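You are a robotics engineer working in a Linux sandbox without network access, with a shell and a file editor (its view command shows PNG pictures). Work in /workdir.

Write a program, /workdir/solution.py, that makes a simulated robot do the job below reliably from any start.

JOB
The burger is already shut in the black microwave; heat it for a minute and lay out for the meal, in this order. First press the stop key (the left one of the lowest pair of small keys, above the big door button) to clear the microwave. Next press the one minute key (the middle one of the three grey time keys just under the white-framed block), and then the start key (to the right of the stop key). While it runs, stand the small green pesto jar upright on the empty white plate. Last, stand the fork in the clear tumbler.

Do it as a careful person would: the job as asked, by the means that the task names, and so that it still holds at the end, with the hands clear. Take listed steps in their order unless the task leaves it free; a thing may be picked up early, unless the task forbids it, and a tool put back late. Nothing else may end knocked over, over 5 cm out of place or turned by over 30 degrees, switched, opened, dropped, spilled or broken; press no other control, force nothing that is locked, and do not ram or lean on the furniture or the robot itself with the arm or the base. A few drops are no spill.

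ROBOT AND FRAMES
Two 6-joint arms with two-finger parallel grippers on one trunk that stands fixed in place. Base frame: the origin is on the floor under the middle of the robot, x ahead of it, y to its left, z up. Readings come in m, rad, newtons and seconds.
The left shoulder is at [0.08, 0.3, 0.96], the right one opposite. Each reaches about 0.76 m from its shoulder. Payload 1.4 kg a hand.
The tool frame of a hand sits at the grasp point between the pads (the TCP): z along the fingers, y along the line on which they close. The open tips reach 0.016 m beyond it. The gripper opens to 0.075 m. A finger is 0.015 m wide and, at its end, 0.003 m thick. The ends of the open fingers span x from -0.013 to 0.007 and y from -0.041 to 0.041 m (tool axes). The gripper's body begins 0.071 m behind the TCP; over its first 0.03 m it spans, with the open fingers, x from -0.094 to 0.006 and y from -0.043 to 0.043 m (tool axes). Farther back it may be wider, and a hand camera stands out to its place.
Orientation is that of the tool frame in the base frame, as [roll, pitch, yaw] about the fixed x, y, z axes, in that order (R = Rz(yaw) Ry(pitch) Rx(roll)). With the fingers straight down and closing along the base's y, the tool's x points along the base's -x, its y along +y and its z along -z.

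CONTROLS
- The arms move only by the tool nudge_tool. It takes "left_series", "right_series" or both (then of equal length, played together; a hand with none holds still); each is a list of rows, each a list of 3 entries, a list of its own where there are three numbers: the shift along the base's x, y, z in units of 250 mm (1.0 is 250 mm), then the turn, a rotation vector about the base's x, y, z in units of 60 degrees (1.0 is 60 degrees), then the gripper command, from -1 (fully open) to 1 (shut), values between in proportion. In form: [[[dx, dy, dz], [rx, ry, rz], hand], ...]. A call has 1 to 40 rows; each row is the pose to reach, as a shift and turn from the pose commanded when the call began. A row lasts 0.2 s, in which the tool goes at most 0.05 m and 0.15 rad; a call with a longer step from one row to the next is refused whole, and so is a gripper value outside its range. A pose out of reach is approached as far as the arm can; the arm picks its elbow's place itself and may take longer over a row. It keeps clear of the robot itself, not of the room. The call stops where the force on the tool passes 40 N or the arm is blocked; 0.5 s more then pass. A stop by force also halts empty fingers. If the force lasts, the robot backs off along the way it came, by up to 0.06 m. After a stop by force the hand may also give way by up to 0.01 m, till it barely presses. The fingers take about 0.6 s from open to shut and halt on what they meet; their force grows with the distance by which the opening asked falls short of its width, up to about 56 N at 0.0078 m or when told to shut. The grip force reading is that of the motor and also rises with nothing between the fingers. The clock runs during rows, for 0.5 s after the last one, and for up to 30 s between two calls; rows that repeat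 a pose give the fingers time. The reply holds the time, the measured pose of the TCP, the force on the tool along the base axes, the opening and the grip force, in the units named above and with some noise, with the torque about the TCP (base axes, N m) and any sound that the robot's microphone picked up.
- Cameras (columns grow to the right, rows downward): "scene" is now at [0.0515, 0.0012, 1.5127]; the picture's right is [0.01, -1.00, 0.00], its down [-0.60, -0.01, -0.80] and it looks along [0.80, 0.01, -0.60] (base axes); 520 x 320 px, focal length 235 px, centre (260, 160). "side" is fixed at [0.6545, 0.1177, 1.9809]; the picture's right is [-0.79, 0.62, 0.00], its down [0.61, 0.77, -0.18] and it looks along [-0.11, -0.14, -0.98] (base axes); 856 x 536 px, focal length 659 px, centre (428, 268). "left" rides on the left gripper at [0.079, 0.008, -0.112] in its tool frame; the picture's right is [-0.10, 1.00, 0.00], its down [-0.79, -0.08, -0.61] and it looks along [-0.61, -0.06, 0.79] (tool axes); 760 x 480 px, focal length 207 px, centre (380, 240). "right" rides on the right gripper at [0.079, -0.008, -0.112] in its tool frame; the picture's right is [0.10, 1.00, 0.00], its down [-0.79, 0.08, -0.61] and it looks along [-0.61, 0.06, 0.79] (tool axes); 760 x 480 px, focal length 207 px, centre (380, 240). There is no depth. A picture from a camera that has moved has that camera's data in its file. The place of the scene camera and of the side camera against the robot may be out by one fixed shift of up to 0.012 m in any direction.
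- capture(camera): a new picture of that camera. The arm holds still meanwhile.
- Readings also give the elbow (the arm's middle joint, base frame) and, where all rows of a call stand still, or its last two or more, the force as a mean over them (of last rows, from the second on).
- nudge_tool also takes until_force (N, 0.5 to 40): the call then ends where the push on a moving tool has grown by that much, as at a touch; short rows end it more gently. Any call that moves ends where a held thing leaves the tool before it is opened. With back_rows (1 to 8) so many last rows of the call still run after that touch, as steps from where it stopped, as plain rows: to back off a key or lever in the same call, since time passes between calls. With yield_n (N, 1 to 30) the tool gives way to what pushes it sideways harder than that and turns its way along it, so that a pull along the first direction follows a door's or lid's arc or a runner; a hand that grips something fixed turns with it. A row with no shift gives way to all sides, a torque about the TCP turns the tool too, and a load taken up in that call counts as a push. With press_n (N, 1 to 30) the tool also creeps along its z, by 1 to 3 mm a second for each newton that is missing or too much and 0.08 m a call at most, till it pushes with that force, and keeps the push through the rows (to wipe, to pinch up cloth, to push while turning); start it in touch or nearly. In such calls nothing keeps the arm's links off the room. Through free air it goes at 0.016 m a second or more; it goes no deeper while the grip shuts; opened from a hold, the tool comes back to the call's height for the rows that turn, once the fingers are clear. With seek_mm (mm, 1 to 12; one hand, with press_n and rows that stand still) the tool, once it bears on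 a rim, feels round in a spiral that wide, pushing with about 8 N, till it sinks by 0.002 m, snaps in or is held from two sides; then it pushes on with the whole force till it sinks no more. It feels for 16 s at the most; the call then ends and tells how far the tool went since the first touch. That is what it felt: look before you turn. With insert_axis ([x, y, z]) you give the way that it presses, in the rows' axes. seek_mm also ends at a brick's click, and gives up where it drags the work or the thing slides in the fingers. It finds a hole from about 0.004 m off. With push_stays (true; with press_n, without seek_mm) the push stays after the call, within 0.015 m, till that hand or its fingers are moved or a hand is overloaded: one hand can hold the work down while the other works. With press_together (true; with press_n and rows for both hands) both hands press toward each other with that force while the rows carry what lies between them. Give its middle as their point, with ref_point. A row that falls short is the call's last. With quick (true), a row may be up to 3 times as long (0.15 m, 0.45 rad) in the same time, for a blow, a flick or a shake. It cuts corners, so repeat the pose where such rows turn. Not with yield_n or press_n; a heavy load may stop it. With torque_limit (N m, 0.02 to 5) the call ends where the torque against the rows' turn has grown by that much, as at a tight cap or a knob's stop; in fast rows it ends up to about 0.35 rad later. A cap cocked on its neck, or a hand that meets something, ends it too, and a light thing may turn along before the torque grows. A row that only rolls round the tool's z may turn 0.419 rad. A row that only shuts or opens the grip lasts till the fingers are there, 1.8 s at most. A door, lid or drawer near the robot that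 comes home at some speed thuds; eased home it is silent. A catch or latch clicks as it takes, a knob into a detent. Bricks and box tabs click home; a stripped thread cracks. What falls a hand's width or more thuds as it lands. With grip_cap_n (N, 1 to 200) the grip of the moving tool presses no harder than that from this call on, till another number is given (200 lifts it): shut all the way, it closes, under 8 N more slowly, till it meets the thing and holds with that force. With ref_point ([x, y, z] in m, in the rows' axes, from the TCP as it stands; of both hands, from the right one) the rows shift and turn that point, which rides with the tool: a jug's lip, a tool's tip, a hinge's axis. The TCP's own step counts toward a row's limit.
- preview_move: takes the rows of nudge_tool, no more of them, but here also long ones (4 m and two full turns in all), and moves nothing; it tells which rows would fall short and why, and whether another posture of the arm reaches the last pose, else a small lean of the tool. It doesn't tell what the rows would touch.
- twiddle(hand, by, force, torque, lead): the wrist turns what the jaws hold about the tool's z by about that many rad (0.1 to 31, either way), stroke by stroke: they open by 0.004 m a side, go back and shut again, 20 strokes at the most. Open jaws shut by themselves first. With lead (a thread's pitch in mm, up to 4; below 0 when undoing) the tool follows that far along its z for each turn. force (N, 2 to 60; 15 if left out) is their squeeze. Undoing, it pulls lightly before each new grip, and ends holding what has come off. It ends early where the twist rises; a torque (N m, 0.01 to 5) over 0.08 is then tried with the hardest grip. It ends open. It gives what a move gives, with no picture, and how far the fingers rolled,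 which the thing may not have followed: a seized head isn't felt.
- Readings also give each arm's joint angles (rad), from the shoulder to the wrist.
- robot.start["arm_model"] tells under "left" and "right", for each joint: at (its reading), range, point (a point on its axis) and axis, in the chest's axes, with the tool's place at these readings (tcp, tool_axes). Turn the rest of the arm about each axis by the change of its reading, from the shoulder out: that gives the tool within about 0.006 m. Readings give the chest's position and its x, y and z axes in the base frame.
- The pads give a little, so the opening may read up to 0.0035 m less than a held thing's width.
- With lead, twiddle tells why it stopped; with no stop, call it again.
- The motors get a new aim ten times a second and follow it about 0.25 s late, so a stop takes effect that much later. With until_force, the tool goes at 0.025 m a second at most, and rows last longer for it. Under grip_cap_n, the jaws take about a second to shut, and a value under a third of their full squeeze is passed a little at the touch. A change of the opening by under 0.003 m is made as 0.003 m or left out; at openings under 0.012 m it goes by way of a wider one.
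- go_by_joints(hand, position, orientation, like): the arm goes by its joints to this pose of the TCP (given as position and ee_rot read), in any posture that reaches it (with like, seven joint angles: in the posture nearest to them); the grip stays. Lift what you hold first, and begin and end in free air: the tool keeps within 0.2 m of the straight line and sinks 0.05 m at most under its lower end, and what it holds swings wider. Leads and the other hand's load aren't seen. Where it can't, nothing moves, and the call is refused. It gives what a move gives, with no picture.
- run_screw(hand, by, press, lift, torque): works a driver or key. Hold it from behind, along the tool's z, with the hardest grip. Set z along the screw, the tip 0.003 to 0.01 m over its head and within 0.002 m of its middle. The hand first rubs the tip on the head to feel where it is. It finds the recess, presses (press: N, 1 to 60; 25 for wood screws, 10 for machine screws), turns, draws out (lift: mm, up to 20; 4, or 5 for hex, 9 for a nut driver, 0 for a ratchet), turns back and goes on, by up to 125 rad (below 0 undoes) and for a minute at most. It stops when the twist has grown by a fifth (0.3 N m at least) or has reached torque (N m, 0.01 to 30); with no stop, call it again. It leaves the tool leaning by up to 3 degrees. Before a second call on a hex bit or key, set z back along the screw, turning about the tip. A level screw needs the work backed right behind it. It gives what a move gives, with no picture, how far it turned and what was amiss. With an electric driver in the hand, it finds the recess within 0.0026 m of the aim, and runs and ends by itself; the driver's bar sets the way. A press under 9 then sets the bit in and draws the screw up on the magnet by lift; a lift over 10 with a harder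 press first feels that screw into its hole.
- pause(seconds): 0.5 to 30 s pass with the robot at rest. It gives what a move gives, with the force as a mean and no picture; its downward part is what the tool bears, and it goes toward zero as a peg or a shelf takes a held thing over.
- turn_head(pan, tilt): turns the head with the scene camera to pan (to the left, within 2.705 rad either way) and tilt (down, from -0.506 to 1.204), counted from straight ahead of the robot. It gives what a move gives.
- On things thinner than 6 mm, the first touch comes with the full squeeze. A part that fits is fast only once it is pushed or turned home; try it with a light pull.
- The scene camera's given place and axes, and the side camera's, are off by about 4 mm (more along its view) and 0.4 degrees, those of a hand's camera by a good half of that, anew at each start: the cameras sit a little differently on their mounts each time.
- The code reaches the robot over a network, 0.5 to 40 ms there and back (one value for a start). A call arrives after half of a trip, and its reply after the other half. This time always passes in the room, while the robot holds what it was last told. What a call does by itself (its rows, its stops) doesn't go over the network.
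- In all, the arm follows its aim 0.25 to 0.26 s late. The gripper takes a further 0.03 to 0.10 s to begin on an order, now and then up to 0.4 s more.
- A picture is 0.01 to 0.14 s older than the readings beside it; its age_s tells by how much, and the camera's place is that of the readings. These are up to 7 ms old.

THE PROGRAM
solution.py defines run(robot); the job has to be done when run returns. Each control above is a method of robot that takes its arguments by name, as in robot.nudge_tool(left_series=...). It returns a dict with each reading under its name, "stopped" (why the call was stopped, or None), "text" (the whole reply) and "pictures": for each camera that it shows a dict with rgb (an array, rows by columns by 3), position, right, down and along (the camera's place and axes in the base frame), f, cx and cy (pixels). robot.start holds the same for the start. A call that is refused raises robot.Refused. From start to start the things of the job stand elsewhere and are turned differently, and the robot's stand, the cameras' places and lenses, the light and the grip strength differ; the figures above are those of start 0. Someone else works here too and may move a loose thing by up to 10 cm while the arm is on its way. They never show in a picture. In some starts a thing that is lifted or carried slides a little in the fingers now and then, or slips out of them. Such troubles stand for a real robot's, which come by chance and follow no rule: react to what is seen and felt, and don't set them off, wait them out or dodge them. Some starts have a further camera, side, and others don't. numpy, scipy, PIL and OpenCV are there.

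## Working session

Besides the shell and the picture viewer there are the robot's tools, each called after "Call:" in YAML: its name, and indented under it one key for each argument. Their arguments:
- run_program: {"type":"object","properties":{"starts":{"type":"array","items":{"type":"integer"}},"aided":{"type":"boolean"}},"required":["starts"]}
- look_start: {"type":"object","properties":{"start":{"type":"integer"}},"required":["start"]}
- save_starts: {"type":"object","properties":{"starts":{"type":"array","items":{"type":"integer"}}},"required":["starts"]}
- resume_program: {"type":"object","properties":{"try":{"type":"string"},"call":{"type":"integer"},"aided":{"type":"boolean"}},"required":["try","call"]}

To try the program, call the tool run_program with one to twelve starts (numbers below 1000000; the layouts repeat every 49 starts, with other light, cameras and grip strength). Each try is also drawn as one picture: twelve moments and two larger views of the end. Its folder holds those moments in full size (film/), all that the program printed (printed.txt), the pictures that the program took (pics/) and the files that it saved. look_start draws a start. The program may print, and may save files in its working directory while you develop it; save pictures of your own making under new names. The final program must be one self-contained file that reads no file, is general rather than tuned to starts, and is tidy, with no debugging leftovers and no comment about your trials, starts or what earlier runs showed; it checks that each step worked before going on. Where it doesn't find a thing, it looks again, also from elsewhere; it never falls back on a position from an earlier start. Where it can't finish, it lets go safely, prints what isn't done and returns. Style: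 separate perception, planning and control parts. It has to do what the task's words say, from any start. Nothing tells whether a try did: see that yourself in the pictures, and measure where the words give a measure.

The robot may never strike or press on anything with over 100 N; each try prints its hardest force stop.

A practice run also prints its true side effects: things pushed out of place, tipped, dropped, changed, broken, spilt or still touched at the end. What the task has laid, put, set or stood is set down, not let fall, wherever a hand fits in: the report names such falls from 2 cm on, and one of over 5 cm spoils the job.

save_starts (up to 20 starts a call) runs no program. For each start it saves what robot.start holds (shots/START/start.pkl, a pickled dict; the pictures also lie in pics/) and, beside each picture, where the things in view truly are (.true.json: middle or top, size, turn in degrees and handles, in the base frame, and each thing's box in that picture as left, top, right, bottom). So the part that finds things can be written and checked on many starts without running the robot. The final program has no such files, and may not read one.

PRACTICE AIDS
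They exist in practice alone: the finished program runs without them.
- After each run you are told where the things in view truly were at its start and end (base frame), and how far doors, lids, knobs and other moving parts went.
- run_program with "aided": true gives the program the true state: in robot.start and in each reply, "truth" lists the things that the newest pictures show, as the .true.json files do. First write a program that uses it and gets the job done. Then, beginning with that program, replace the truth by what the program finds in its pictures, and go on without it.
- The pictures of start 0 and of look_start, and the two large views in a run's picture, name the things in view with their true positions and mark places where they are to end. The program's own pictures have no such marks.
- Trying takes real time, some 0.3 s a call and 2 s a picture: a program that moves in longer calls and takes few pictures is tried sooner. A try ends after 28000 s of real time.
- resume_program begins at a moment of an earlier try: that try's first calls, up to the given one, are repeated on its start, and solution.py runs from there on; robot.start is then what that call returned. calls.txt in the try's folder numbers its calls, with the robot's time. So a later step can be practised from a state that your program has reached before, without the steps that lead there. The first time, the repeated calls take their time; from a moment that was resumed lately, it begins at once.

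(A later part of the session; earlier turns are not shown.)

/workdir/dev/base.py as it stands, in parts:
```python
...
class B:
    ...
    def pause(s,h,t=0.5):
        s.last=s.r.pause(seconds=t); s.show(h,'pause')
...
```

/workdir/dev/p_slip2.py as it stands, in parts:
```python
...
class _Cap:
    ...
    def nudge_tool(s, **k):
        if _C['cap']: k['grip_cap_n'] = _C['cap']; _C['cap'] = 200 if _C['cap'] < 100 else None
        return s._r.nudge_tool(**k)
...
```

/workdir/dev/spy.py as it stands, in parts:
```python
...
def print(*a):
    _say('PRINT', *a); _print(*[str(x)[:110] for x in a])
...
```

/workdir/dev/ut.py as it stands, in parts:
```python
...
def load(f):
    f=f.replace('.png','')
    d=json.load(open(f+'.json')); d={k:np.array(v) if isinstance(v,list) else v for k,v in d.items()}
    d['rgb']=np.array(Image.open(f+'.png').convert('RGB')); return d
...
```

View /workdir/m1.png

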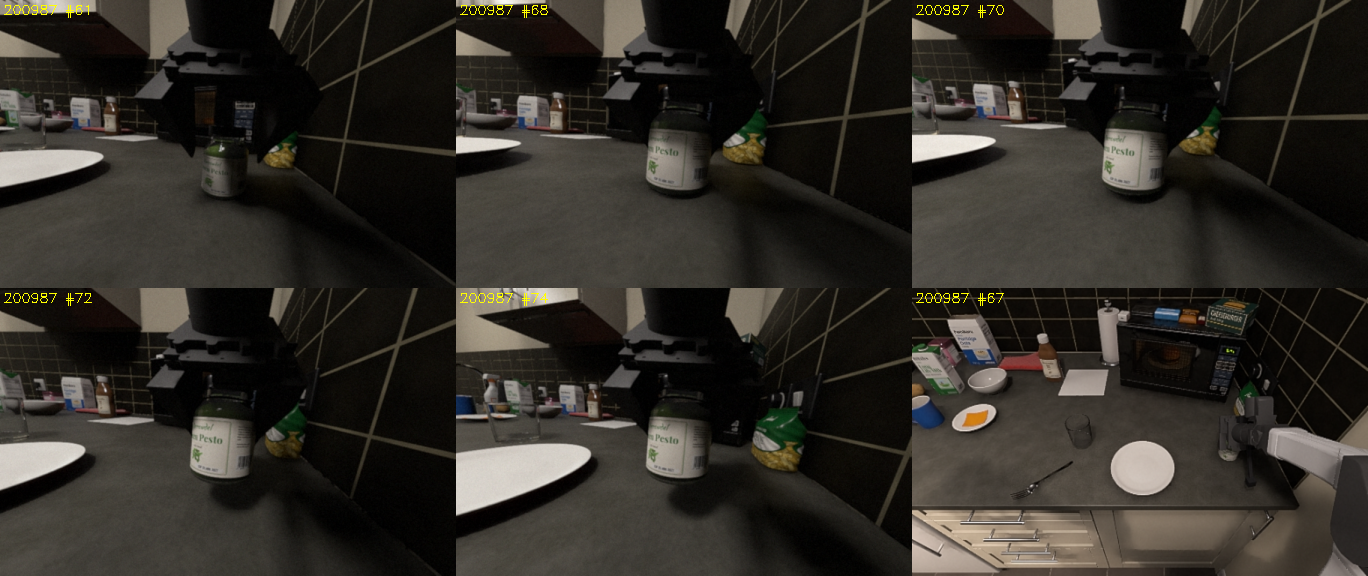

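```bash
cd /workdir; cat dev/p_resume.py; cat dev/spy.py; cat build.py; grep -l "left the tool\|left the fingers" runs/*/printed.txt
```

```text
# dev: resume at the fork
_MODEL = {'left': {'at': [0.00419, 0.13299, 0.0, 2.0567, 0.95609, 1.56539, -0.00349], 'range': [[-2.58309, 3.01942], [-1.53589, 2.05949], [0.0, 0.0], [0.03491, 3.05433], [-1.53589, 1.53589], [0.03491, 3.10669], [-2.05949, 2.05949]], 'point': [[0.06, 0.3, -0.0409], [0.08, 0.2999, 0.0], [0.08, 0.2999, 0.0], [0.115, 0.2997, 0.2617], [0.3494, 0.2987, 0.1684], [0.3886, 0.2986, 0.0943], [0.3489, 0.2986, 0.0591]], 'axis': [[0.0, 0.0, -1.0], [0.0042, 1.0, 0.0], [0.0, 0.0, 0.0], [0.0042, 1.0, 0.0], [0.0042, 1.0, 0.0], [1.0, -0.0042, -0.0042], [0.0042, 0.0054, 1.0]], 'slides': [False, False, False, False, False, False, False], 'tcp': [0.3044, 0.2982, -0.0717], 'tool_axes': [[-1.0, 0.0077, 0.0042], [0.0077, 1.0, -0.0055], [-0.0042, -0.0054, -1.0]]}, 'right': {'at': [-0.00489, 0.13806, 0.0, 2.0656, 0.9348, 1.57743, -0.00471], 'range': [[-2.58309, 3.01942], [-1.53589, 2.05949], [0.0, 0.0], [0.03491, 3.05433], [-1.53589, 1.53589], [0.03491, 3.10669], [-2.05949, 2.05949]], 'point': [[0.06, -0.3, -0.0409], [0.08, -0.3001, 0.0], [0.08, -0.3001, 0.0], [0.1163, -0.3003, 0.2615], [0.3494, -0.3014, 0.165], [0.3891, -0.3016, 0.0911], [0.3497, -0.3016, 0.0557]], 'axis': [[0.0, 0.0, 1.0], [0.0049, 1.0, 0.0], [0.0, 0.0, 0.0], [0.0049, 1.0, 0.0], [0.0049, 1.0, 0.0], [-1.0, 0.0049, -0.0031], [0.0031, -0.0066, -1.0]], 'slides': [False, False, False, False, False, False, False], 'tcp': [0.3061, -0.3025, -0.0755], 'tool_axes': [[-1.0, 0.0003, -0.0031], [0.0003, 1.0, -0.0066], [0.0031, -0.0066, -1.0]]}}
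_mi = Machine.__init__
def _mi2(s, robot):
    robot.start = dict(robot.start); robot.start.setdefault('arm_model', _MODEL)
    robot.start['pictures'] = {h: robot.capture(camera=h)['pictures'][h] for h in ('left', 'right')}
    _mi(s, robot)
Machine.__init__ = _mi2
_gr = Job.get_ready
def _gr2(s): _gr(s); s.fork_rests = [RIGHT_WAY_UP, *FORK_ON_EDGE]
Job.get_ready = _gr2
Job.finish = Job.start_microwave = Job.stand_jar = lambda s: None


# ---------------- dev only
import pickle as _pickle, time as _time, traceback as _tb, sys as _sys
_LOG = []; _OUT = []; _T = {}; _ARMS = {}
_ai = Arm.__init__
def _ai2(s, m, side): _ai(s, m, side); _ARMS[side] = s
Arm.__init__ = _ai2
def _say(*a): _OUT.append(' '.join(str(x) for x in a))
def _v(x, k=1000, f='%.0f'): return '(' + ' '.join(f % (k * y) for y in x) + ')'
class _Spy:
    def __init__(s, r): s._r = r; s.start = r.start; s.Refused = r.Refused; s.last = r.start; s._t(r.start)
    def _t(s, r, quiet=False):
        for x in r.get('truth') or []:
            if x['name'] in ('green pesto jar', 'side plate', 'tumbler', 'fork'):
                o = _T.get(x['name'])
                if o and not (quiet and x['name'] == ('fork' if len(quiet[0].load.hull) > 20 else 'green pesto jar')) and np.linalg.norm(np.subtract(o['centre'], x['centre'])) > .004: _say('   TRUE', x['name'], _v(x['centre']), 'yaw', x.get('yaw'), 'tilt', x.get('tilt'), x.get('foot_top_z'))
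                if not o or np.linalg.norm(np.subtract(o['centre'], x['centre'])) > .004: _T[x['name']] = x
    def __getattr__(s, n):
        def call(**k):
            r = getattr(s._r, n)(**k)
            fr = _sys._getframe(1); names = []
            while fr and len(names) < 9: names.append(fr.f_code.co_name); fr = fr.f_back
            tag = '/'.join([x for x in names[::-1] if x not in ('move', 'follow', 'go', 'shift', 'run', '_run', 'picture') and not x.startswith('<')][-2:])
            if n == 'capture':
                if 'heard' in r.get('text', ''): _say('   CAPTURE', [l for l in r['text'].split('\n') if 'heard' in l])
                s._t(r); _LOG.append(dict(tag=tag, cam=k['camera'], pic=r['pictures'][k['camera']], truth=dict(_T), last={a: b for a, b in s.last.items() if a not in ('pictures', 'truth')}, line=len(_OUT), load={h: (tuple(A.load.pose), A.load.hull) for h, A in _ARMS.items() if A.load is not None}))
            else:
                s.last = r
                extra = [l[:330] for l in r['text'].split('\n') if l and not l.startswith(('left_', 'right_', 'chest', 'head ', 'clock', 'right joints', 'left joints', 'left_mean'))]
                o = '%.1f %s' % (r['clock'], tag)
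                for h in ('left', 'right'):
                    if h + '_series' in k:
                        o += ' %s n%d d%s p%s F%s w%.0f' % (h[0].upper(), len(k[h + '_series']), _v(k[h + '_series'][-1][0], 250, '%.1f'), _v(r[h + '_position'], 1000, '%.1f'), _v(r[h + '_wrist_force'], 1), 1000 * r[h + '_gripper_width'])
                        A = _ARMS.get(h)
                        if A is not None:
                            o += ' lag%.0f' % (1000 * (r[h + '_position'][2] - A.aim.position[2]) - 250 * k[h + '_series'][-1][0][2])
                            if A.load is not None:
                                P = Pose(np.array(r[h + '_position']), Rotation.from_euler('xyz', r[h + '_ee_rot']).as_matrix())
                                for x in r.get('truth') or []:
                                    if x['name'] == ('fork' if len(A.load.hull) > 20 else 'green pesto jar'): o += ' in' + _v(P.local(np.array(x['centre']))) + ' tilt%s/p%.0f' % (x.get('tilt'), -np.degrees(np.arcsin(P.axes[2, 2])))
                _say(o, *extra); s._t(r, [A for A in _ARMS.values() if A.load is not None and A.width > .002])
            return r
        return call
def _wrap(name, show):
    f = globals()[name]
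    def g(*a, **k):
        r = f(*a, **k); t = show(r, *a, **k)
        if t: _say('   #%d' % (len(_LOG) - 1), name, t)
        return r
    globals()[name] = g
def _sight(r, n):
    t = _T.get(n); e = '' if not t else ' err' + _v(r.place[:2] - t['centre'][:2]) + (' %.0f' % ((r.heading - t['yaw'] + 180) % 360 - 180) if n == 'fork' else '')
    _LOG[-1].setdefault('seen', []).append((n, r.place, r.heading, r.score))
    return '%s %s %.2f %s%s%s' % (_LOG[-1]['cam'], n[-7:], r.score, _v(r.place), ' h%.0f%s' % (r.heading, 'E' * (r.rest is not RIGHT_WAY_UP)) if n == 'fork' else '', e)
_wrap('find_round', lambda r, v, m, *a, **k: _sight(r, {'jar_shape': 'green pesto jar', 'plate_shape': 'side plate', 'tumbler_shape': 'tumbler'}[m.__name__]))
_wrap('track_round', lambda r, v, m, *a, **k: _sight(r, {'jar_shape': 'green pesto jar', 'plate_shape': 'side plate', 'tumbler_shape': 'tumbler'}[m.__name__]))
_wrap('find_fork', lambda r, *a, **k: _sight(r, 'fork'))
_wrap('track_fork', lambda r, *a, **k: _sight(r, 'fork') if _sys._getframe(2).f_code.co_name != 'find_fork' else None)
_rd = read_minutes
def read_minutes(*a):
    r = _rd(*a); _OUT[-1] += ' ' + repr(r); return r
_wrap('camera_offset', lambda r, *a: '%s %.2f' % (_v(r[0], 1000, '%.1f'), r[1]))
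_wrap('plan_fork_grip', lambda r, *a: str(r))
_wrap('track_panel', lambda r, v, p: '%.2f tip%s' % (r.score, _v(r.locate(Pose(np.array(_S.last['right_position']), Rotation.from_euler('xyz', _S.last['right_ee_rot']).as_matrix()).carry(KEY_TIP)), 1, '%.1f')))
_wrap('find_standing_fork', lambda r, *a: '%.2f' % r)
_wrap('plan_key_slant', lambda r, *a: '%s (0 %d %d) room %.0f' % (a[2], *r[0], 1000 * r[1]))
_wrap('plan_spare_spot', lambda r, *a: '%s bare %.2f' % (_v(r), a[3](r)))
_wrap('find_held_jar', lambda r, v, H, h: r is not h and 'SLID by%s' % _v(r.seen_from(h).position))
_wrap('find_held_fork', lambda r, v, H, h: r is not h and 'SLID by%s rot%s' % (_v(r.position - h.position), _v(np.degrees(turn_between(h.axes, r.axes)), 1)))
_print = print
def print(*a):
    _say('PRINT', *a); _print(*[str(x)[:110] for x in a])
_run = run
def run(robot):
    global _S
    _S = _Spy(robot); _LOG.clear(); _OUT.clear(); _T.clear(); _S._t(robot.start)
    np.set_printoptions(precision=3, suppress=True, linewidth=200)
    try: _run(_S)
    except Exception: _say('EXC ' + ' '.join(l.strip().split(', in ')[-1] for l in _tb.format_exc().split('\n') if 'File' in l) + ' ' + _tb.format_exc().strip().split('\n')[-1]); print(_tb.format_exc().strip().split('\n')[-1][:150])
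    _pickle.dump(_LOG, open('log.pkl', 'wb')); open('log.txt', 'w').write('\n'.join(_OUT) + '\n')
import sys,glob
s=''.join(open(f).read() for f in sorted(glob.glob('/workdir/src/*.py')))
for a in sys.argv[1:]:
    if a.endswith('.py'): s+='\n'+open(a).read()
if 'final' not in sys.argv: s+=open('/workdir/dev/spy.py').read()
open('/workdir/solution.py','w').write(s); compile(s,'s','exec')
runs/011_start48/printed.txt
runs/014_start183/printed.txt
runs/015_start180/printed.txt
runs/016_start222/printed.txt
runs/017_start222/printed.txt
runs/021_start131415/printed.txt
runs/021_start34555/printed.txt
runs/021_start45685/printed.txt
runs/024_start34555/printed.txt
runs/024_start45685/printed.txt
runs/025_start200916/printed.txt
runs/025_start200937/printed.txt
runs/026_start200921/printed.txt
runs/029_start200971/printed.txt
runs/030_start200987/printed.txt
```

```bash
cd /workdir && python - <<'EOF'
import pickle,glob,numpy as np
s=pickle.load(open('shots/0/start.pkl','rb'))
print(np.round(s['arm_model']['right']['range'],2)); print(np.round(s['arm_model']['right']['at'],2))
EOF
for f in $(grep -l "left the tool" runs/0{13,14,15,16,17,18,19,24,25,29}*/log.txt 2>/dev/null); do echo == $f; grep -n -B2 -A2 "left the tool" $f | cut -c1-260 | head -14; done 2>/dev/null | head -120
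```

```text
[[-2.58  3.02]
 [-1.54  2.06]
 [ 0.    0.  ]
 [ 0.03  3.05]
 [-1.54  1.54]
 [ 0.03  3.11]
 [-2.06  2.06]]
[-0.    0.14  0.    2.07  0.93  1.58 -0.  ]
== runs/013_start100/log.txt
93-80.5 withdraw/steer L n3 d(-21.0 6.2 55.8) p(440.5 191.1 950.6) F(6 -0 -0) w6 lag-7
94-   TRUE fork (437 194 941) yaw -19.0 tilt 1 [0.929, 0.954]
95:82.3 withdraw/park L n14 d(-282.7 390.9 192.3) p(444.0 271.0 1039.4) F(0 -1 -1) w0 lag-111 stopped in row 4 (left hand): the held thing left the tool; the commanded pose is now the measured one
96-   TRUE fork (395 204 909) yaw 4.0 tilt 2 [0.895, 0.923]
97-   #34 find_round scene tumbler 0.39 (588 222 900) err(-2 12)
== runs/014_start183/log.txt
27-24.5 carry_jar/steer R n2 d(0.0 0.0 26.2) p(593.2 -262.7 974.4) F(-3 -0 -8) w58 lag-34 in(8 -2 -8) tilt6/p42
28-   #14 find_held_jar 0.61 by(-2 -0 1) rot(1 1 -2)
29:26.7 carry_jar/steer R n2 d(-16.4 -42.9 3.2) p(588.8 -301.4 1007.8) F(0 1 1) w0 lag-4 in(63 44 24) tilt0/p36 stopped in row 2 (right hand): the held thing left the tool; the commanded pose is now the measured one
30:PRINT Setback: a move was cut short: stopped in row 2 (right hand): the held thing left the tool; the commanded pose is now the measured one.
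31-27.6 release/set_fingers R n2 d(0.0 0.0 0.0) p(588.8 -301.4 1007.8) F(0 0 0) w0 lag0
32-28.7 withdraw/steer R n3 d(-48.3 0.7 35.5) p(543.8 -299.6 1043.6) F(7 0 2) w0 lag0
== runs/015_start180/log.txt
148-124.3 take_fork/lower L n1 d(0.0 0.0 -6.0) p(372.8 184.8 917.1) F(4 -2 11) w32 lag17
149-125.4 grip/set_fingers L n2 d(0.0 0.0 0.0) p(372.5 184.3 917.1) F(4 -3 9) w8 lag17
150:126.9 stand_fork/take_fork L n4 d(0.2 2.4 55.8) p(370.6 186.6 949.9) F(0 -1 -2) w0 lag-6 in(30 -5 39) tilt0/p89 stopped in row 4 (left hand): the held thing left the tool; the commanded pose is now the measured one
151:PRINT Setback: a move was cut short: stopped in row 4 (left hand): the held thing left the tool; the commanded pose is now the measured one.
152-127.8 release/set_fingers L n2 d(0.0 0.0 0.0) p(370.7 186.3 949.7) F(1 -0 -0) w0 lag-0
153-128.9 withdraw/steer L n3 d(0.9 -0.8 60.0) p(369.8 186.4 1011.1) F(-6 4 -4) w0 lag1
== runs/016_start222/log.txt
55-46.2 carry_jar/steer R n4 d(0.0 0.0 47.1) p(575.9 -243.1 964.3) F(-0 -0 -6) w58 lag-36 in(14 -1 1) tilt5/p38
56-   #28 find_held_jar SLID by(0 -0 -8)
57:48.6 carry_jar/steer R n3 d(0.0 0.0 42.6) p(586.4 -242.2 1038.1) F(0 0 -1) w0 lag-5 in(90 -0 36) tilt0/p33 stopped in row 3 (right hand): the held thing left the tool; the commanded pose is now the measured one
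58:PRINT Setback: a move was cut short: stopped in row 3 (right hand): the held thing left the tool; the commanded pose is now the measured one.
59-49.6 release/set_fingers R n2 d(0.0 0.0 0.0) p(586.4 -242.2 1038.1) F(1 0 -0) w0 lag0
60-50.7 withdraw/steer R n3 d(-50.2 -4.2 32.7) p(540.8 -246.3 1070.0) F(6 -0 2) w0 lag-1
== runs/017_start222/log.txt
97-82.4 take_fork/lower L n1 d(0.0 0.0 -6.0) p(369.9 243.2 915.9) F(2 -1 11) w32 lag16
98-83.7 grip/set_fingers L n2 d(0.0 0.0 0.0) p(370.5 242.8 915.8) F(0 -0 10) w8 lag16
99:85.5 stand_fork/take_fork L n4 d(0.3 -0.2 55.7) p(369.2 243.5 949.2) F(0 -0 -1) w0 lag-6 in(28 -6 39) tilt0/p89 stopped in row 4 (left hand): the held thing left the tool; the commanded pose is now the measured one
100:PRINT Setback: a move was cut short: stopped in row 4 (left hand): the held thing left the tool; the commanded pose is now the measured one.
101-86.5 release/set_fingers L n2 d(0.0 0.0 0.0) p(369.2 243.5 949.2) F(-1 0 -1) w0 lag0
102-87.6 withdraw/steer L n3 d(0.5 -0.6 60.0) p(368.8 243.2 1007.0) F(-3 1 -2) w0 lag-2
== runs/024_start34555/log.txt
50-44.3 grip/set_fingers R n2 d(0.0 0.0 0.0) p(461.8 -204.7 944.6) F(-4 0 0) w58 lag-0
51-   #25 find_round scene e plate 0.98 (504 -8 900) err(-3 -12)
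52:46.6 carry_jar/steer R n3 d(0.0 0.0 42.3) p(463.4 -203.2 984.5) F(-2 -0 1) w46 lag-3 in(48 -4 9) tilt0/p42 stopped in row 3 (right hand): the held thing left the tool; the commanded pose is now the measured one
53:PRINT Setback: a move was cut short: stopped in row 3 (right hand): the held thing left the tool; the commanded pose is now the measured one.
54-   #27 find_round scene e plate 0.98 (504 -8 900) err(-3 -12)
55-   #28 find_held_jar SLID by(0 -0 -55)
== runs/024_start45685/log.txt
96-   TRUE fork (415 139 911) yaw -72.0 tilt 0 [0.9, 0.922]
97-89.9 stand_fork/take_fork L n4 d(0.3 4.8 47.1) p(406.7 132.5 955.8) F(-5 2 -3) w6 lag-0 in(8 3 8) tilt3/p85
98:91.2 place_fork/travel L n12 d(55.3 177.1 158.8) p(411.6 167.1 1070.9) F(0 -2 0) w0 lag-44 in(119 -26 131) tilt175/p65 stopped in row 5 (left hand): the held thing left the tool; the commanded pose is now the measured one
99:PRINT Setback: a move was cut short: stopped in row 5 (left hand): the held thing left the tool; the commanded pose is now the measured one.
100-92.2 release/set_fingers L n2 d(0.0 0.0 0.0) p(411.5 166.6 1070.6) F(-0 -0 -0) w0 lag-0
101-93.3 withdraw/steer L n3 d(-22.3 12.6 54.3) p(389.0 177.9 1124.0) F(-3 0 -3) w0 lag-1
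== runs/024_start527/log.txt
93-PRINT Setback: the jar's place is out of reach.
94-PRINT Setback: the jar's place is out of reach.
95:107.7 put_back/travel R n7 d(4.9 5.2 60.3) p(616.7 -93.1 1086.8) F(4 2 2) w0 lag121 in(132 -3 58) tilt0/p25 stopped in row 5 (right hand): the held thing left the tool; the commanded pose is now the measured one
96-108.7 release/set_fingers R n2 d(0.0 0.0 0.0) p(616.7 -93.3 1086.7) F(2 -0 -0) w0 lag-0
97-109.6 release/set_fingers R n2 d(0.0 0.0 0.0) p(616.7 -93.3 1086.8) F(2 0 0) w0 lag0
== runs/025_start200916/log.txt
97-90.1 grip/set_fingers L n2 d(0.0 0.0 0.0) p(399.1 227.0 915.8) F(1 -0 6) w8 lag9
98-91.4 stand_fork/take_fork L n4 d(-0.1 -1.8 49.8) p(391.4 227.9 949.1) F(-2 -1 -4) w8 lag-7
99:95.2 place_fork/travel L n16 d(82.3 63.9 158.7) p(471.1 289.0 1111.3) F(0 -2 0) w0 lag-4 stopped in row 16 (left hand): the held thing left the tool; the commanded pose is now the measured one
100:PRINT Setback: a move was cut short: stopped in row 16 (left hand): the held thing left the tool; the commanded pose is now the measured one.
101-96.2 release/set_fingers L n2 d(0.0 0.0 0.0) p(470.8 288.5 1111.1) F(-0 -1 0) w0 lag-0
102-98.7 withdraw/park L n10 d(-311.1 291.0 38.7) p(163.6 582.8 1152.0) F(2 1 3) w0 lag2
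== runs/025_start200937/log.txt
160-159.6 grip/set_fingers L n2 d(0.0 0.0 0.0) p(487.2 286.4 916.9) F(2 1 4) w6 lag11
161-160.9 stand_fork/take_fork L n4 d(0.2 0.4 48.7) p(484.7 288.1 955.3) F(-11 -1 -5) w6 lag0
162:162.3 place_fork/travel L n16 d(54.3 62.7 160.0) p(483.4 287.4 1045.8) F(-3 0 -1) w0 lag-69 stopped in row 4 (left hand): the held thing left the tool; the commanded pose is now the measured one
163:PRINT Setback: a move was cut short: stopped in row 4 (left hand): the held thing left the tool; the commanded pose is now the measured one.
164-163.2 release/set_fingers L n2 d(0.0 0.0 0.0) p(483.3 287.0 1045.9) F(0 0 0) w0 lag0
165-164.4 withdraw/steer L n3 d(-16.2 -1.2 57.8) p(468.6 285.6 1094.4) F(1 0 0) w0 lag-9 left hand out of reach, approached as far as the arm can: row 3 (row 3: joint 4 at its end (1 is at the shoulder); short by 0.011 m and 0.0 rad)
== runs/029_start200971/log.txt
51-42.2 grip/set_fingers R n2 d(0.0 0.0 0.0) p(480.5 -271.3 940.9) F(-1 -1 0) w59 lag-1
52-   #25 find_round scene e plate 0.98 (532 -76 900)
53:44.1 carry_jar/steer R n3 d(0.0 0.0 41.7) p(481.8 -270.9 979.3) F(-1 -0 0) w47 lag-5 stopped in row 3 (right hand): the held thing left the tool; the commanded pose is now the measured one
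54:PRINT Setback: a move was cut short: stopped in row 3 (right hand): the held thing left the tool; the commanded pose is now the measured one.
55-   #27 find_round scene e plate 0.98 (532 -76 900)
56-   #28 find_held_jar SLID by(0 0 -40)
--
109-94.7 take_fork/lower L n1 d(0.0 0.0 -6.0) p(458.6 93.2 917.1) F(6 -3 8) w32 lag9
110-95.9 grip/set_fingers L n2 d(0.0 0.0 0.0) p(460.8 94.3 916.7) F(4 -2 6) w8 lag9
111:97.3 stand_fork/take_fork L n4 d(-6.3 7.1 46.0) p(451.4 100.7 942.4) F(0 0 -3) w0 lag-12 stopped in row 4 (left hand): the held thing left the tool; the commanded pose is now the measured one
112:PRINT Setback: a move was cut short: stopped in row 4 (left hand): the held thing left the tool; the commanded pose is now the measured one.
113-98.3 release/set_fingers L n2 d(0.0 0.0 0.0) p(451.4 100.7 942.1) F(0 0 0) w0 lag-0
114-99.4 withdraw/steer L n3 d(-6.6 6.4 59.3) p(444.7 105.6 998.2) F(-2 -0 -2) w0 lag-3 left hand out of reach, approached as far as the arm can: row 3 (row 3: joint 4 at its end (1 is at the shoulder); short by 0.005 m and 0.0 rad)
```

```bash
cd /workdir && cat > dev/x_slip.py <<'EOF'
import numpy as np, sys
ROWS = __ROWS__
def show(tag, r):
    t=[x for x in r.get('truth') or [] if x['name']=='green pesto jar']
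    print(tag, r.get('clock'), np.round(r['right_position'],4) if 'right_position' in r else '', r.get('right_gripper_width'), (r.get('stopped') or '')[:60], [(np.round(x['centre'],3).tolist(), x.get('tilt')) for x in t], [l for l in r['text'].split('\n') if 'heard' in l])
def run(robot):
    show('start', robot.start)
    robot.capture(camera='right')
    for k in range(3):
        rows=[[[-0.011/0.25*i/ROWS, 0.058/0.25*i/ROWS, 0.0],[0,0,6.5/60*i/ROWS],1.0] for i in range(1,ROWS+1)]
        r=robot.nudge_tool(right_series=rows); show('move', r)
        robot.capture(camera='right')
        if r['stopped']: break
    r=robot.pause(seconds=1); show('pause', r)
    robot.capture(camera='right')
    r=robot.pause(seconds=.5); show('pause', r)
EOF
sed 's/__ROWS__/3/' dev/x_slip.py > solution.py
```

```text
(no output)
```

Call:
resume_program:
  try: "030_start200987"
  call: 65
  aided: true

```text
start 200987: the program ran to its end; ended at 59 s after 10 calls; force stops 0; side effects: mustard jar is still touched; mustard jar/cap is still touched; picture: runs/031_start200987/film.png
truly, at the start (base frame, m): stop key middle [0.804, -0.289, 0.976], slid to -0.0 (shut 0.0, open 0.001); one min key middle [0.798, -0.309, 1.046], slid to -0.0 (shut 0.0, open 0.001); start key middle [0.793, -0.327, 0.977], slid to -0.0 (shut 0.0, open 0.001); green pesto jar middle [0.524, -0.289, 0.943], turned -119.0 degrees; side plate middle [0.472, -0.004, 0.91], turned 57.0 degrees; fork middle [0.433, 0.295, 0.911], turned 134.0 degrees; tumbler middle [0.59, 0.21, 0.946], turned -90.0 degrees; lid middle [0.524, -0.289, 0.983], turned -120.0 degrees; top drawer middle [0.592, 0.467, 0.779], slid to 0.0 (shut 0.0, open 0.475); right cupboard door middle [0.394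, -0.135, 0.51], turned to 0.0 degrees (shut 0.0, open 108.0); pasta bag middle [0.714, -0.409, 0.962], turned -180.0 degrees; second drawer middle [0.592, 0.467, 0.635], slid to 0.0 (shut 0.0, open 0.475)
truly, at the end (base frame, m): stop key middle [0.804, -0.289, 0.976], slid to -0.0 (shut 0.0, open 0.001); one min key middle [0.798, -0.309, 1.046], slid to -0.0 (shut 0.0, open 0.001); start key middle [0.793, -0.327, 0.977], slid to -0.0 (shut 0.0, open 0.001); green pesto jar middle [0.483, -0.09, 0.948], turned -110.0 degrees; side plate middle [0.468, 0.03, 0.91], turned 57.0 degrees; fork middle [0.433, 0.295, 0.911], turned 134.0 degrees; tumbler middle [0.59, 0.21, 0.946], turned -90.0 degrees; lid middle [0.484, -0.075, 0.985], turned -110.0 degrees; countdown key middle [0.802, -0.293, 0.997], slid to -0.0 (shut 0.0, open 0.001); weight down key middle [0.802, -0.293, 1.012], slid to -0.0 (shut 0.0, open 0.001); ten min key middle [0.804, -0.288, 1.046], slid to -0.0 (shut 0.0, open 0.001); microwave door middle [0.871, -0.09, 1.042], turned to 0.1 degrees (shut 0.0, open 100.0); mixed vegetables key middle [0.804, -0.289, 1.065], slid to -0.0 (shut 0.0, open 0.001); cook power key middle [0.798, -0.309, 1.031], slid to -0.0 (shut 0.0, open 0.001); popcorn key middle [0.804, -0.289, 1.081], slid to -0.0 (shut 0.0, open 0.001); time of day key middle [0.794, -0.324, 0.997], slid to -0.0 (shut 0.0, open 0.001)
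truly, parts that move: stop key slides from 0 (shut) to 1 (open) mm: -0 at the start, -0 to -0 on the way, -0 at the end; one min key slides from 0 (shut) to 1 (open) mm: -0 at the start, -0 to -0 on the way, -0 at the end; start key slides from 0 (shut) to 1 (open) mm: -0 at the start, -0 to -0 on the way, -0 at the end; top drawer slides from 0 (shut) to 475 (open) mm: 0 at the start, 0 to 0 on the way, 0 at the end; right cupboard door turns from 0 (shut) to 108 (open) degrees: 0 at the start, 0 to 0 on the way, 0 at the end; second drawer slides from 0 (shut) to 475 (open) mm: 0 at the start, 0 to 0 on the way, 0 at the end; microwave wall switch turns from -10 (shut) to 10 (open) degrees: 10 at the start, 10 to 10 on the way, 10 at the end; pizza key slides from 0 (shut) to 1 (open) mm: -0 at the start, -0 to -0 on the way, -0 at the end
start 52.4 [ 0.5172 -0.2308  0.9851] 0.0566  [([0.505, -0.236, 0.987], 7)] []
move 54.0 [ 0.5095 -0.1736  0.9967] 0.0503  [([0.503, -0.192, 0.948], 20)] []
move 55.2 [ 0.4962 -0.1178  0.9968] 0.0503  [([0.491, -0.138, 0.948], 20)] []
move 56.3 [ 0.486  -0.0668  0.9972] 0.0503  [([0.483, -0.09, 0.948], 21)] []
pause 57.9 [ 0.486  -0.0668  0.9971] 0.0503  [([0.483, -0.09, 0.948], 21)] []
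pause 58.9 [ 0.486  -0.0668  0.9971] 0.0503  [([0.483, -0.09, 0.948], 21)] []
```

```bash
cd /workdir && cp final_v2.py solution.py && cat > dev/carry_h.py <<'EOF'
import pickle,glob,sys,numpy as np
rows=[]
for d in sorted(sum([glob.glob('/workdir/runs/%03d_*'%int(r)) for r in sys.argv[1:]],[])):
    try: L=pickle.load(open(d+'/log.pkl','rb'))
    except Exception as e: continue
    o=[]
    for e in L:
        if 'check_hold' in e['tag'] and 'green pesto jar' in e['truth'] and e['load'] and len(list(e['load'].values())[0][1])<=20:
            j=e['truth']['green pesto jar']; p=e['truth'].get('side plate')
            if p is None: continue
            h=list(e['load'])[0]
            o.append('%d:%d/%d'%(1000*np.linalg.norm(np.subtract(j['centre'],p['centre'])[:2]),1000*(j['foot_top_z'][0]-.9),1000*(e['last'][h+'_position'][2]-j['foot_top_z'][0])))
    print(d.split('/')[-1],' '.join(o))
EOF
python dev/carry_h.py 16 17 24; grep -n "carry_jar\|set_jar_down\|set_down" runs/029_start200949/log.txt | cut -c1-170
```

```text
016_start214 278:0/43 273:17/46 273:36/46 225:33/47 172:37/47 117:38/46 81:37/46 46:38/46 9:38/45
016_start222 160:0/53 162:7/57 162:0/53 163:7/58 162:43/58 117:52/57 66:44/57 36:44/57 13:43/56
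016_start229 239:0/42 236:3/46 237:30/47 272:40/47 302:40/48 338:38/50 343:0/41 338:4/45 339:37/45 289:44/45 240:40/43 191:38/44 143:39/43 93:45/43 44:39/42 17:40/42 12:41/42
016_start232 311:0/33 308:12/35 309:36/36 340:39/36 377:37/35 415:40/34 419:-1/34 415:3/37 415:29/38 379:45/37 325:37/37 274:37/37 217:36/38 166:37/38 111:37/38 76:36/39 39:36/39 6:36/39
016_start239 300:0/43 298:12/46 298:32/46 249:36/45 203:40/45 157:45/45 112:35/46 63:38/46 38:36/47 20:37/46
016_start310 283:0/25 292:16/28 292:37/28 239:38/28 184:37/28 140:37/28 96:40/28 52:38/28 9:37/28
016_start311 166:0/37 172:16/40 172:37/40 131:39/39 88:39/39 42:38/39 21:38/40 6:38/39
016_start313 173:0/46 177:14/48 176:36/49 125:46/48 88:37/49 47:41/49 12:37/49
016_start315 229:0/30 230:15/34 230:38/35 186:43/33 140:39/33 94:37/33 47:37/33 21:40/33 4:39/33
016_start316 198:0/39 203:13/42 202:38/42 155:42/41 106:37/41 58:38/41 31:40/41 6:37/42
016_start317 251:0/33 251:14/37 250:37/36 201:41/36 151:35/37 102:37/37 54:34/37 28:37/37 7:38/37
016_start318 218:0/39 225:15/42 224:37/42 177:41/42 123:37/42 67:39/42 41:38/42 14:37/42
017_start222 160:0/53 161:5/57 161:39/56 112:54/57 64:39/58 36:42/59 10:37/63
017_start315 229:0/32 232:12/36 232:37/36 187:46/35 140:36/35 93:37/35 47:40/34 25:37/35 3:37/36
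017_start346 212:0/31 218:14/35 219:38/35 173:39/34 121:38/33 69:39/33 42:39/33 15:38/34
017_start352 304:0/30 304:10/34 304:39/33 252:41/33 200:39/34 148:41/34 98:37/33 47:38/33 20:39/33 10:37/34
017_start356 319:0/38 319:12/42 319:37/42 268:43/41 216:44/40 164:36/41 108:41/41 55:38/41 56:55/42 30:58/41 10:58/42
017_start357 212:0/47 214:10/49 213:35/49 163:48/50 112:34/50 59:37/52 37:32/52 10:35/55
017_start363 208:0/38 219:11/41 217:35/41 167:41/41 115:36/40 55:35/41 30:36/41 1:6/82 8:19/84 6:40/84
017_start368 250:0/38 248:9/42 250:35/42 204:46/41 152:36/42 104:37/41 52:39/41 29:39/41 9:37/41
017_start370 223:0/24 224:10/28 224:38/27 171:45/27 118:31/27 80:34/27 42:31/28 7:31/28
017_start372 194:0/42 193:5/45 193:31/46 149:41/45 105:37/45 57:37/45 35:30/45 15:32/46
017_start373 213:0/45 225:14/48 224:37/48 174:40/47 120:36/48 63:37/48 36:37/48 10:36/48
017_start374 201:0/45 202:4/48 201:37/49 158:58/48 110:44/48 59:43/49 38:42/48 19:44/48
024_start131415 288:0/28 291:8/32 290:38/31 239:41/31 193:39/31 141:38/31 91:37/31 39:37/32 15:37/32 12:37/33
024_start222 160:0/56 163:4/60 162:43/60 114:49/59 63:44/58 37:42/59 12:44/59
024_start34555 222:0/44 226:0/84 224:-1/45 227:13/48 221:-2/99 220:0/44 224:17/47 223:55/46 175:64/46 126:55/47 73:57/48 48:55/47 19:56/47
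024_start45685 166:0/36 169:22/38 169:37/38 139:40/38 106:37/38 71:37/39 35:37/39 2:36/40
024_start493 212:0/29 219:16/32 219:37/33 167:39/32 126:38/32 83:37/32 40:39/31 19:37/32 10:41/32
024_start527 249:0/25 247:7/30 247:33/30 203:45/28 183:37/28 166:39/27 167:-1/27 167:-1/27
24:23.7 carry_jar/steer R n3 d(0.0 0.0 41.3) p(569.0 -173.2 942.3) F(-0 0 -5) w59 lag-27
25:24.9 carry_jar/steer R n2 d(0.0 0.0 29.3) p(570.0 -171.2 966.1) F(-4 -1 -7) w59 lag-32
26:26.4 carry_jar/steer R n3 d(-12.1 -53.5 6.0) p(559.7 -223.8 978.1) F(-0 0 -4) w59 lag-26
27:27.9 carry_jar/steer R n3 d(-12.7 -53.8 -6.0) p(545.5 -275.6 973.6) F(6 1 -2) w59 lag-25
28:29.1 carry_jar/steer R n2 d(-8.0 -36.5 -1.5) p(538.4 -311.3 972.6) F(8 -0 -2) w59 lag-24
29:30.4 carry_jar/steer R n2 d(-8.4 -37.0 -0.5) p(530.3 -350.6 971.0) F(2 -1 -4) w59 lag-26
30:31.6 carry_jar/steer R n2 d(-8.7 -34.6 1.1) p(521.2 -384.2 972.0) F(1 1 -3) w59 lag-26
31:33.0 set_jar_down/steer R n2 d(0.4 -1.0 -25.9) p(522.1 -383.5 957.7) F(2 -0 -0) w59 lag-14
32:34.1 set_down/lower R n3 d(0.0 0.0 -16.0) p(521.0 -384.1 941.1) F(2 -1 0) w59 lag-15
33:34.8 set_down/lower R n1 d(0.0 0.0 -6.0) p(520.1 -383.6 934.2) F(1 0 -1) w59 lag-16
34:35.5 set_down/lower R n1 d(0.0 0.0 -6.0) p(523.1 -384.2 931.7) F(1 -1 0) w59 lag-12
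35:36.3 set_down/lower R n1 d(0.0 0.0 -6.0) p(525.8 -384.2 931.8) F(0 -1 2) w59 lag-6
36:37.0 set_jar_down/set_down R n1 d(0.0 0.0 9.6) p(524.9 -384.2 932.3) F(-3 0 -4) w59 lag-15
38:40.1 make_room/set_jar_down R n5 d(-98.7 17.8 123.2) p(434.7 -367.0 1065.3) F(-0 -0 -4) w75 lag-5
88:79.1 carry_jar/steer R n3 d(0.0 0.0 41.1) p(516.1 -387.2 938.4) F(-5 4 -8) w58 lag-33
90:80.5 carry_jar/steer R n3 d(0.0 0.0 39.2) p(516.3 -386.8 973.5) F(0 2 -8) w58 lag-37
91:82.0 carry_jar/steer R n3 d(3.9 58.3 4.7) p(525.2 -341.9 990.0) F(4 -0 -3) w58 lag-25
92:83.4 carry_jar/steer R n3 d(2.6 51.9 -11.8) p(527.7 -292.3 981.5) F(4 0 -2) w58 lag-22
93:84.9 carry_jar/steer R n3 d(2.7 52.2 -3.3) p(528.3 -240.8 982.0) F(3 0 -2) w58 lag-18
94:86.4 carry_jar/steer R n3 d(3.1 52.4 -3.8) p(529.7 -190.8 975.7) F(-6 -2 -6) w58 lag-21
95:87.9 carry_jar/steer R n3 d(3.5 53.0 2.5) p(533.7 -139.3 976.6) F(-9 -3 -5) w58 lag-22
96:89.4 carry_jar/steer R n3 d(3.3 53.5 1.6) p(540.0 -86.3 980.0) F(-6 -2 -5) w58 lag-21
97:91.0 carry_jar/steer R n3 d(1.9 53.7 -1.8) p(542.4 -32.2 978.4) F(0 -2 -3) w58 lag-20
98:92.3 carry_jar/steer R n2 d(0.7 26.6 -0.2) p(544.3 -6.6 977.1) F(-5 -4 -5) w58 lag-22
99:93.6 carry_jar/steer R n2 d(-0.6 27.7 1.1) p(543.7 18.8 977.3) F(-9 -7 -6) w58 lag-22
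101:95.0 set_jar_down/steer R n1 d(-2.3 -2.9 -13.2) p(542.0 18.4 965.3) F(4 3 0) w58 lag-21
102:95.9 set_down/lower R n2 d(0.0 0.0 -9.2) p(541.9 18.6 957.6) F(1 -0 -1) w58 lag-20
103:96.6 set_down/lower R n1 d(0.0 0.0 -6.0) p(541.5 18.3 952.2) F(1 -0 -1) w58 lag-19
104:97.4 set_down/lower R n1 d(0.0 0.0 -6.0) p(541.6 19.2 948.2) F(-3 -3 -3) w58 lag-17
105:98.1 set_down/lower R n1 d(0.0 0.0 -6.0) p(540.9 18.6 942.2) F(2 2 -2) w58 lag-17
106:98.8 set_down/lower R n1 d(0.0 0.0 -6.0) p(541.8 19.4 940.2) F(0 0 -1) w58 lag-13
107:99.6 set_down/lower R n1 d(0.0 0.0 -6.0) p(544.1 21.1 940.1) F(1 2 2) w58 lag-7
108:100.3 set_jar_down/set_down R n1 d(0.0 0.0 9.9) p(544.4 20.4 940.9) F(-5 -3 -4) w58 lag-16
110:103.2 place_jar/set_jar_down R n6 d(-83.3 -58.7 131.6) p(467.8 -32.1 1081.7) F(-3 -3 -6) w75 lag-7
158:145.5 set_down/lower L n2 d(0.0 0.0 -7.6) p(570.9 197.5 1010.4) F(0 -0 2) w6 lag1
159:146.4 set_down/lower L n2 d(0.0 0.0 -9.4) p(571.2 197.5 1000.4) F(1 1 1) w6 lag0
160:147.2 set_down/lower L n1 d(0.0 0.0 -6.0) p(571.5 197.2 994.5) F(1 1 2) w6 lag0
161:147.9 set_down/lower L n1 d(0.0 0.0 -6.0) p(571.0 197.4 990.0) F(0 1 3) w6 lag2
162:148.7 set_down/lower L n1 d(0.0 0.0 -6.0) p(573.6 197.1 990.8) F(2 0 3) w6 lag9
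163:149.4 set_down/lower L n1 d(0.0 0.0 -6.0) p(574.7 197.0 991.1) F(1 -1 4) w6 lag15
164:150.3 place_fork/set_down L n2 d(0.0 0.0 13.1) p(573.9 197.1 991.3) F(0 0 -2) w6 lag2
```

```bash
cd /workdir && cat > dev/x_slip.py <<'EOF'
import numpy as np, sys
ROWS, DZ, OPEN = __ARGS__
def show(tag, r):
    t=[x for x in r.get('truth') or [] if x['name']=='green pesto jar']
    print(tag, r.get('clock'), np.round(r['right_position'],4), r.get('right_gripper_width'), r.get('right_grasp_force'), (r.get('stopped') or '')[:60], [(np.round(x['centre'],3).tolist(), x.get('tilt')) for x in t])
def run(robot):
    show('start', robot.start)
    robot.capture(camera='right')
    g=1-2*OPEN/0.075
    rows=[[[-0.011/0.25*i/ROWS, 0.058/0.25*i/ROWS, DZ/0.25*i/ROWS],[0,0,6.5/60*i/ROWS],g] for i in range(1,ROWS+1)]
    r=robot.nudge_tool(right_series=rows); show('move', r)
    robot.capture(camera='right')
    r=robot.pause(seconds=1); show('pause', r)
EOF
sed 's/__ARGS__/3, 0.007, 0.0/' dev/x_slip.py > solution.py
```

```text
(no output)
```

Call:
resume_program:
  try: "030_start200987"
  call: 65
  aided: true

```text
start 200987: the program ran to its end; ended at 56 s after 4 calls; force stops 0; side effects: none; picture: runs/032_start200987/film.png
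truly, at the start (base frame, m): stop key middle [0.804, -0.289, 0.976], slid to -0.0 (shut 0.0, open 0.001); one min key middle [0.798, -0.309, 1.046], slid to -0.0 (shut 0.0, open 0.001); start key middle [0.793, -0.327, 0.977], slid to -0.0 (shut 0.0, open 0.001); green pesto jar middle [0.524, -0.289, 0.943], turned -119.0 degrees; side plate middle [0.472, -0.004, 0.91], turned 57.0 degrees; fork middle [0.433, 0.295, 0.911], turned 134.0 degrees; tumbler middle [0.59, 0.21, 0.946], turned -90.0 degrees; lid middle [0.524, -0.289, 0.983], turned -120.0 degrees; top drawer middle [0.592, 0.467, 0.779], slid to 0.0 (shut 0.0, open 0.475); right cupboard door middle [0.394, -0.135, 0.51], turned to 0.0 degrees (shut 0.0, open 108.0); pasta bag middle [0.714, -0.409, 0.962], turned -180.0 degrees; second drawer middle [0.592, 0.467, 0.635], slid to 0.0 (shut 0.0, open 0.475)
truly, at the end (base frame, m): stop key middle [0.804, -0.289, 0.976], slid to -0.0 (shut 0.0, open 0.001); one min key middle [0.798, -0.309, 1.046], slid to -0.0 (shut 0.0, open 0.001); start key middle [0.793, -0.327, 0.977], slid to -0.0 (shut 0.0, open 0.001); green pesto jar middle [0.505, -0.233, 0.943], turned -126.0 degrees; side plate middle [0.472, -0.004, 0.91], turned 57.0 degrees; fork middle [0.433, 0.295, 0.911], turned 134.0 degrees; tumbler middle [0.59, 0.21, 0.946], turned -90.0 degrees; lid middle [0.505, -0.233, 0.983], turned -126.0 degrees; pasta bag middle [0.714, -0.409, 0.962], turned -180.0 degrees; weight down key middle [0.802, -0.293, 1.012], slid to -0.0 (shut 0.0, open 0.001); countdown key middle [0.802, -0.293, 0.997], slid to -0.0 (shut 0.0, open 0.001); ten min key middle [0.804, -0.288, 1.046], slid to -0.0 (shut 0.0, open 0.001); cook power key middle [0.798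, -0.309, 1.031], slid to -0.0 (shut 0.0, open 0.001); weight up key middle [0.794, -0.324, 1.012], slid to -0.0 (shut 0.0, open 0.001); time of day key middle [0.794, -0.324, 0.997], slid to -0.0 (shut 0.0, open 0.001); mixed vegetables key middle [0.804, -0.289, 1.065], slid to -0.0 (shut 0.0, open 0.001)
truly, parts that move: stop key slides from 0 (shut) to 1 (open) mm: -0 at the start, -0 to -0 on the way, -0 at the end; one min key slides from 0 (shut) to 1 (open) mm: -0 at the start, -0 to -0 on the way, -0 at the end; start key slides from 0 (shut) to 1 (open) mm: -0 at the start, -0 to -0 on the way, -0 at the end; top drawer slides from 0 (shut) to 475 (open) mm: 0 at the start, 0 to 0 on the way, 0 at the end; right cupboard door turns from 0 (shut) to 108 (open) degrees: 0 at the start, 0 to 0 on the way, 0 at the end; second drawer slides from 0 (shut) to 475 (open) mm: 0 at the start, 0 to 0 on the way, 0 at the end; time of day key slides from 0 (shut) to 1 (open) mm: -0 at the start, -0 to -0 on the way, -0 at the end; countdown key slides from 0 (shut) to 1 (open) mm: -0 at the start, -0 to -0 on the way, -0 at the end
start 52.4 [ 0.5172 -0.2308  0.9851] 0.0566 59.9  [([0.505, -0.236, 0.987], 7)]
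move 54.1 [ 0.5125 -0.171   1.0107] 0.0 44.7 stopped in row 3 (right hand): the held thing left the tool; [([0.505, -0.233, 0.943], 0)]
pause 55.7 [ 0.5125 -0.1711  1.0108] 0.0 45.5  [([0.505, -0.233, 0.943], 0)]
```

```bash
cd /workdir && sed 's/__ARGS__/3, 0.0025, 0.0/' dev/x_slip.py > solution.py
```

```text
(no output)
```

Call:
resume_program:
  try: "030_start200987"
  call: 65
  aided: true

```text
start 200987: the program ran to its end; ended at 56 s after 4 calls; force stops 0; side effects: mustard jar/cap is still touched; picture: runs/033_start200987/film.png
truly, at the start (base frame, m): stop key middle [0.804, -0.289, 0.976], slid to -0.0 (shut 0.0, open 0.001); one min key middle [0.798, -0.309, 1.046], slid to -0.0 (shut 0.0, open 0.001); start key middle [0.793, -0.327, 0.977], slid to -0.0 (shut 0.0, open 0.001); green pesto jar middle [0.524, -0.289, 0.943], turned -119.0 degrees; side plate middle [0.472, -0.004, 0.91], turned 57.0 degrees; fork middle [0.433, 0.295, 0.911], turned 134.0 degrees; tumbler middle [0.59, 0.21, 0.946], turned -90.0 degrees; lid middle [0.524, -0.289, 0.983], turned -120.0 degrees; top drawer middle [0.592, 0.467, 0.779], slid to 0.0 (shut 0.0, open 0.475); right cupboard door middle [0.394, -0.135, 0.51], turned to 0.0 degrees (shut 0.0, open 108.0); pasta bag middle [0.714, -0.409, 0.962], turned -180.0 degrees; second drawer middle [0.592, 0.467, 0.635], slid to 0.0 (shut 0.0, open 0.475)
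truly, at the end (base frame, m): stop key middle [0.804, -0.289, 0.976], slid to -0.0 (shut 0.0, open 0.001); one min key middle [0.798, -0.309, 1.046], slid to -0.0 (shut 0.0, open 0.001); start key middle [0.793, -0.327, 0.977], slid to -0.0 (shut 0.0, open 0.001); green pesto jar middle [0.496, -0.189, 0.946], turned -124.0 degrees; side plate middle [0.472, -0.004, 0.91], turned 57.0 degrees; fork middle [0.433, 0.295, 0.911], turned 134.0 degrees; tumbler middle [0.59, 0.21, 0.946], turned -90.0 degrees; lid middle [0.493, -0.182, 0.986], turned -123.0 degrees; pasta bag middle [0.714, -0.409, 0.962], turned -180.0 degrees; countdown key middle [0.802, -0.293, 0.997], slid to -0.0 (shut 0.0, open 0.001); weight down key middle [0.802, -0.293, 1.012], slid to -0.0 (shut 0.0, open 0.001); ten min key middle [0.804, -0.288, 1.046], slid to -0.0 (shut 0.0, open 0.001); cook power key middle [0.798, -0.309, 1.031], slid to -0.0 (shut 0.0, open 0.001); time of day key middle [0.794, -0.324, 0.997], slid to -0.0 (shut 0.0, open 0.001); weight up key middle [0.794, -0.324, 1.012], slid to -0.0 (shut 0.0, open 0.001); mixed vegetables key middle [0.804, -0.289, 1.065], slid to -0.0 (shut 0.0, open 0.001)
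truly, parts that move: stop key slides from 0 (shut) to 1 (open) mm: -0 at the start, -0 to -0 on the way, -0 at the end; one min key slides from 0 (shut) to 1 (open) mm: -0 at the start, -0 to -0 on the way, -0 at the end; start key slides from 0 (shut) to 1 (open) mm: -0 at the start, -0 to -0 on the way, -0 at the end; top drawer slides from 0 (shut) to 475 (open) mm: 0 at the start, 0 to 0 on the way, 0 at the end; right cupboard door turns from 0 (shut) to 108 (open) degrees: 0 at the start, 0 to 0 on the way, 0 at the end; second drawer slides from 0 (shut) to 475 (open) mm: 0 at the start, 0 to 0 on the way, 0 at the end; time of day key slides from 0 (shut) to 1 (open) mm: -0 at the start, -0 to -0 on the way, -0 at the end; countdown key slides from 0 (shut) to 1 (open) mm: -0 at the start, -0 to -0 on the way, -0 at the end
start 52.4 [ 0.5172 -0.2308  0.9851] 0.0566 59.9  [([0.505, -0.236, 0.987], 7)]
move 54.1 [ 0.5098 -0.1727  0.9977] 0.0442 58.5  [([0.496, -0.189, 0.946], 11)]
pause 55.6 [ 0.5098 -0.1727  0.9978] 0.0442 59.1  [([0.496, -0.189, 0.946], 11)]
```

```bash
cd /workdir && sed 's/__ARGS__/3, 0.0042, 0.0/' dev/x_slip.py > solution.py
```

```text
(no output)
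```

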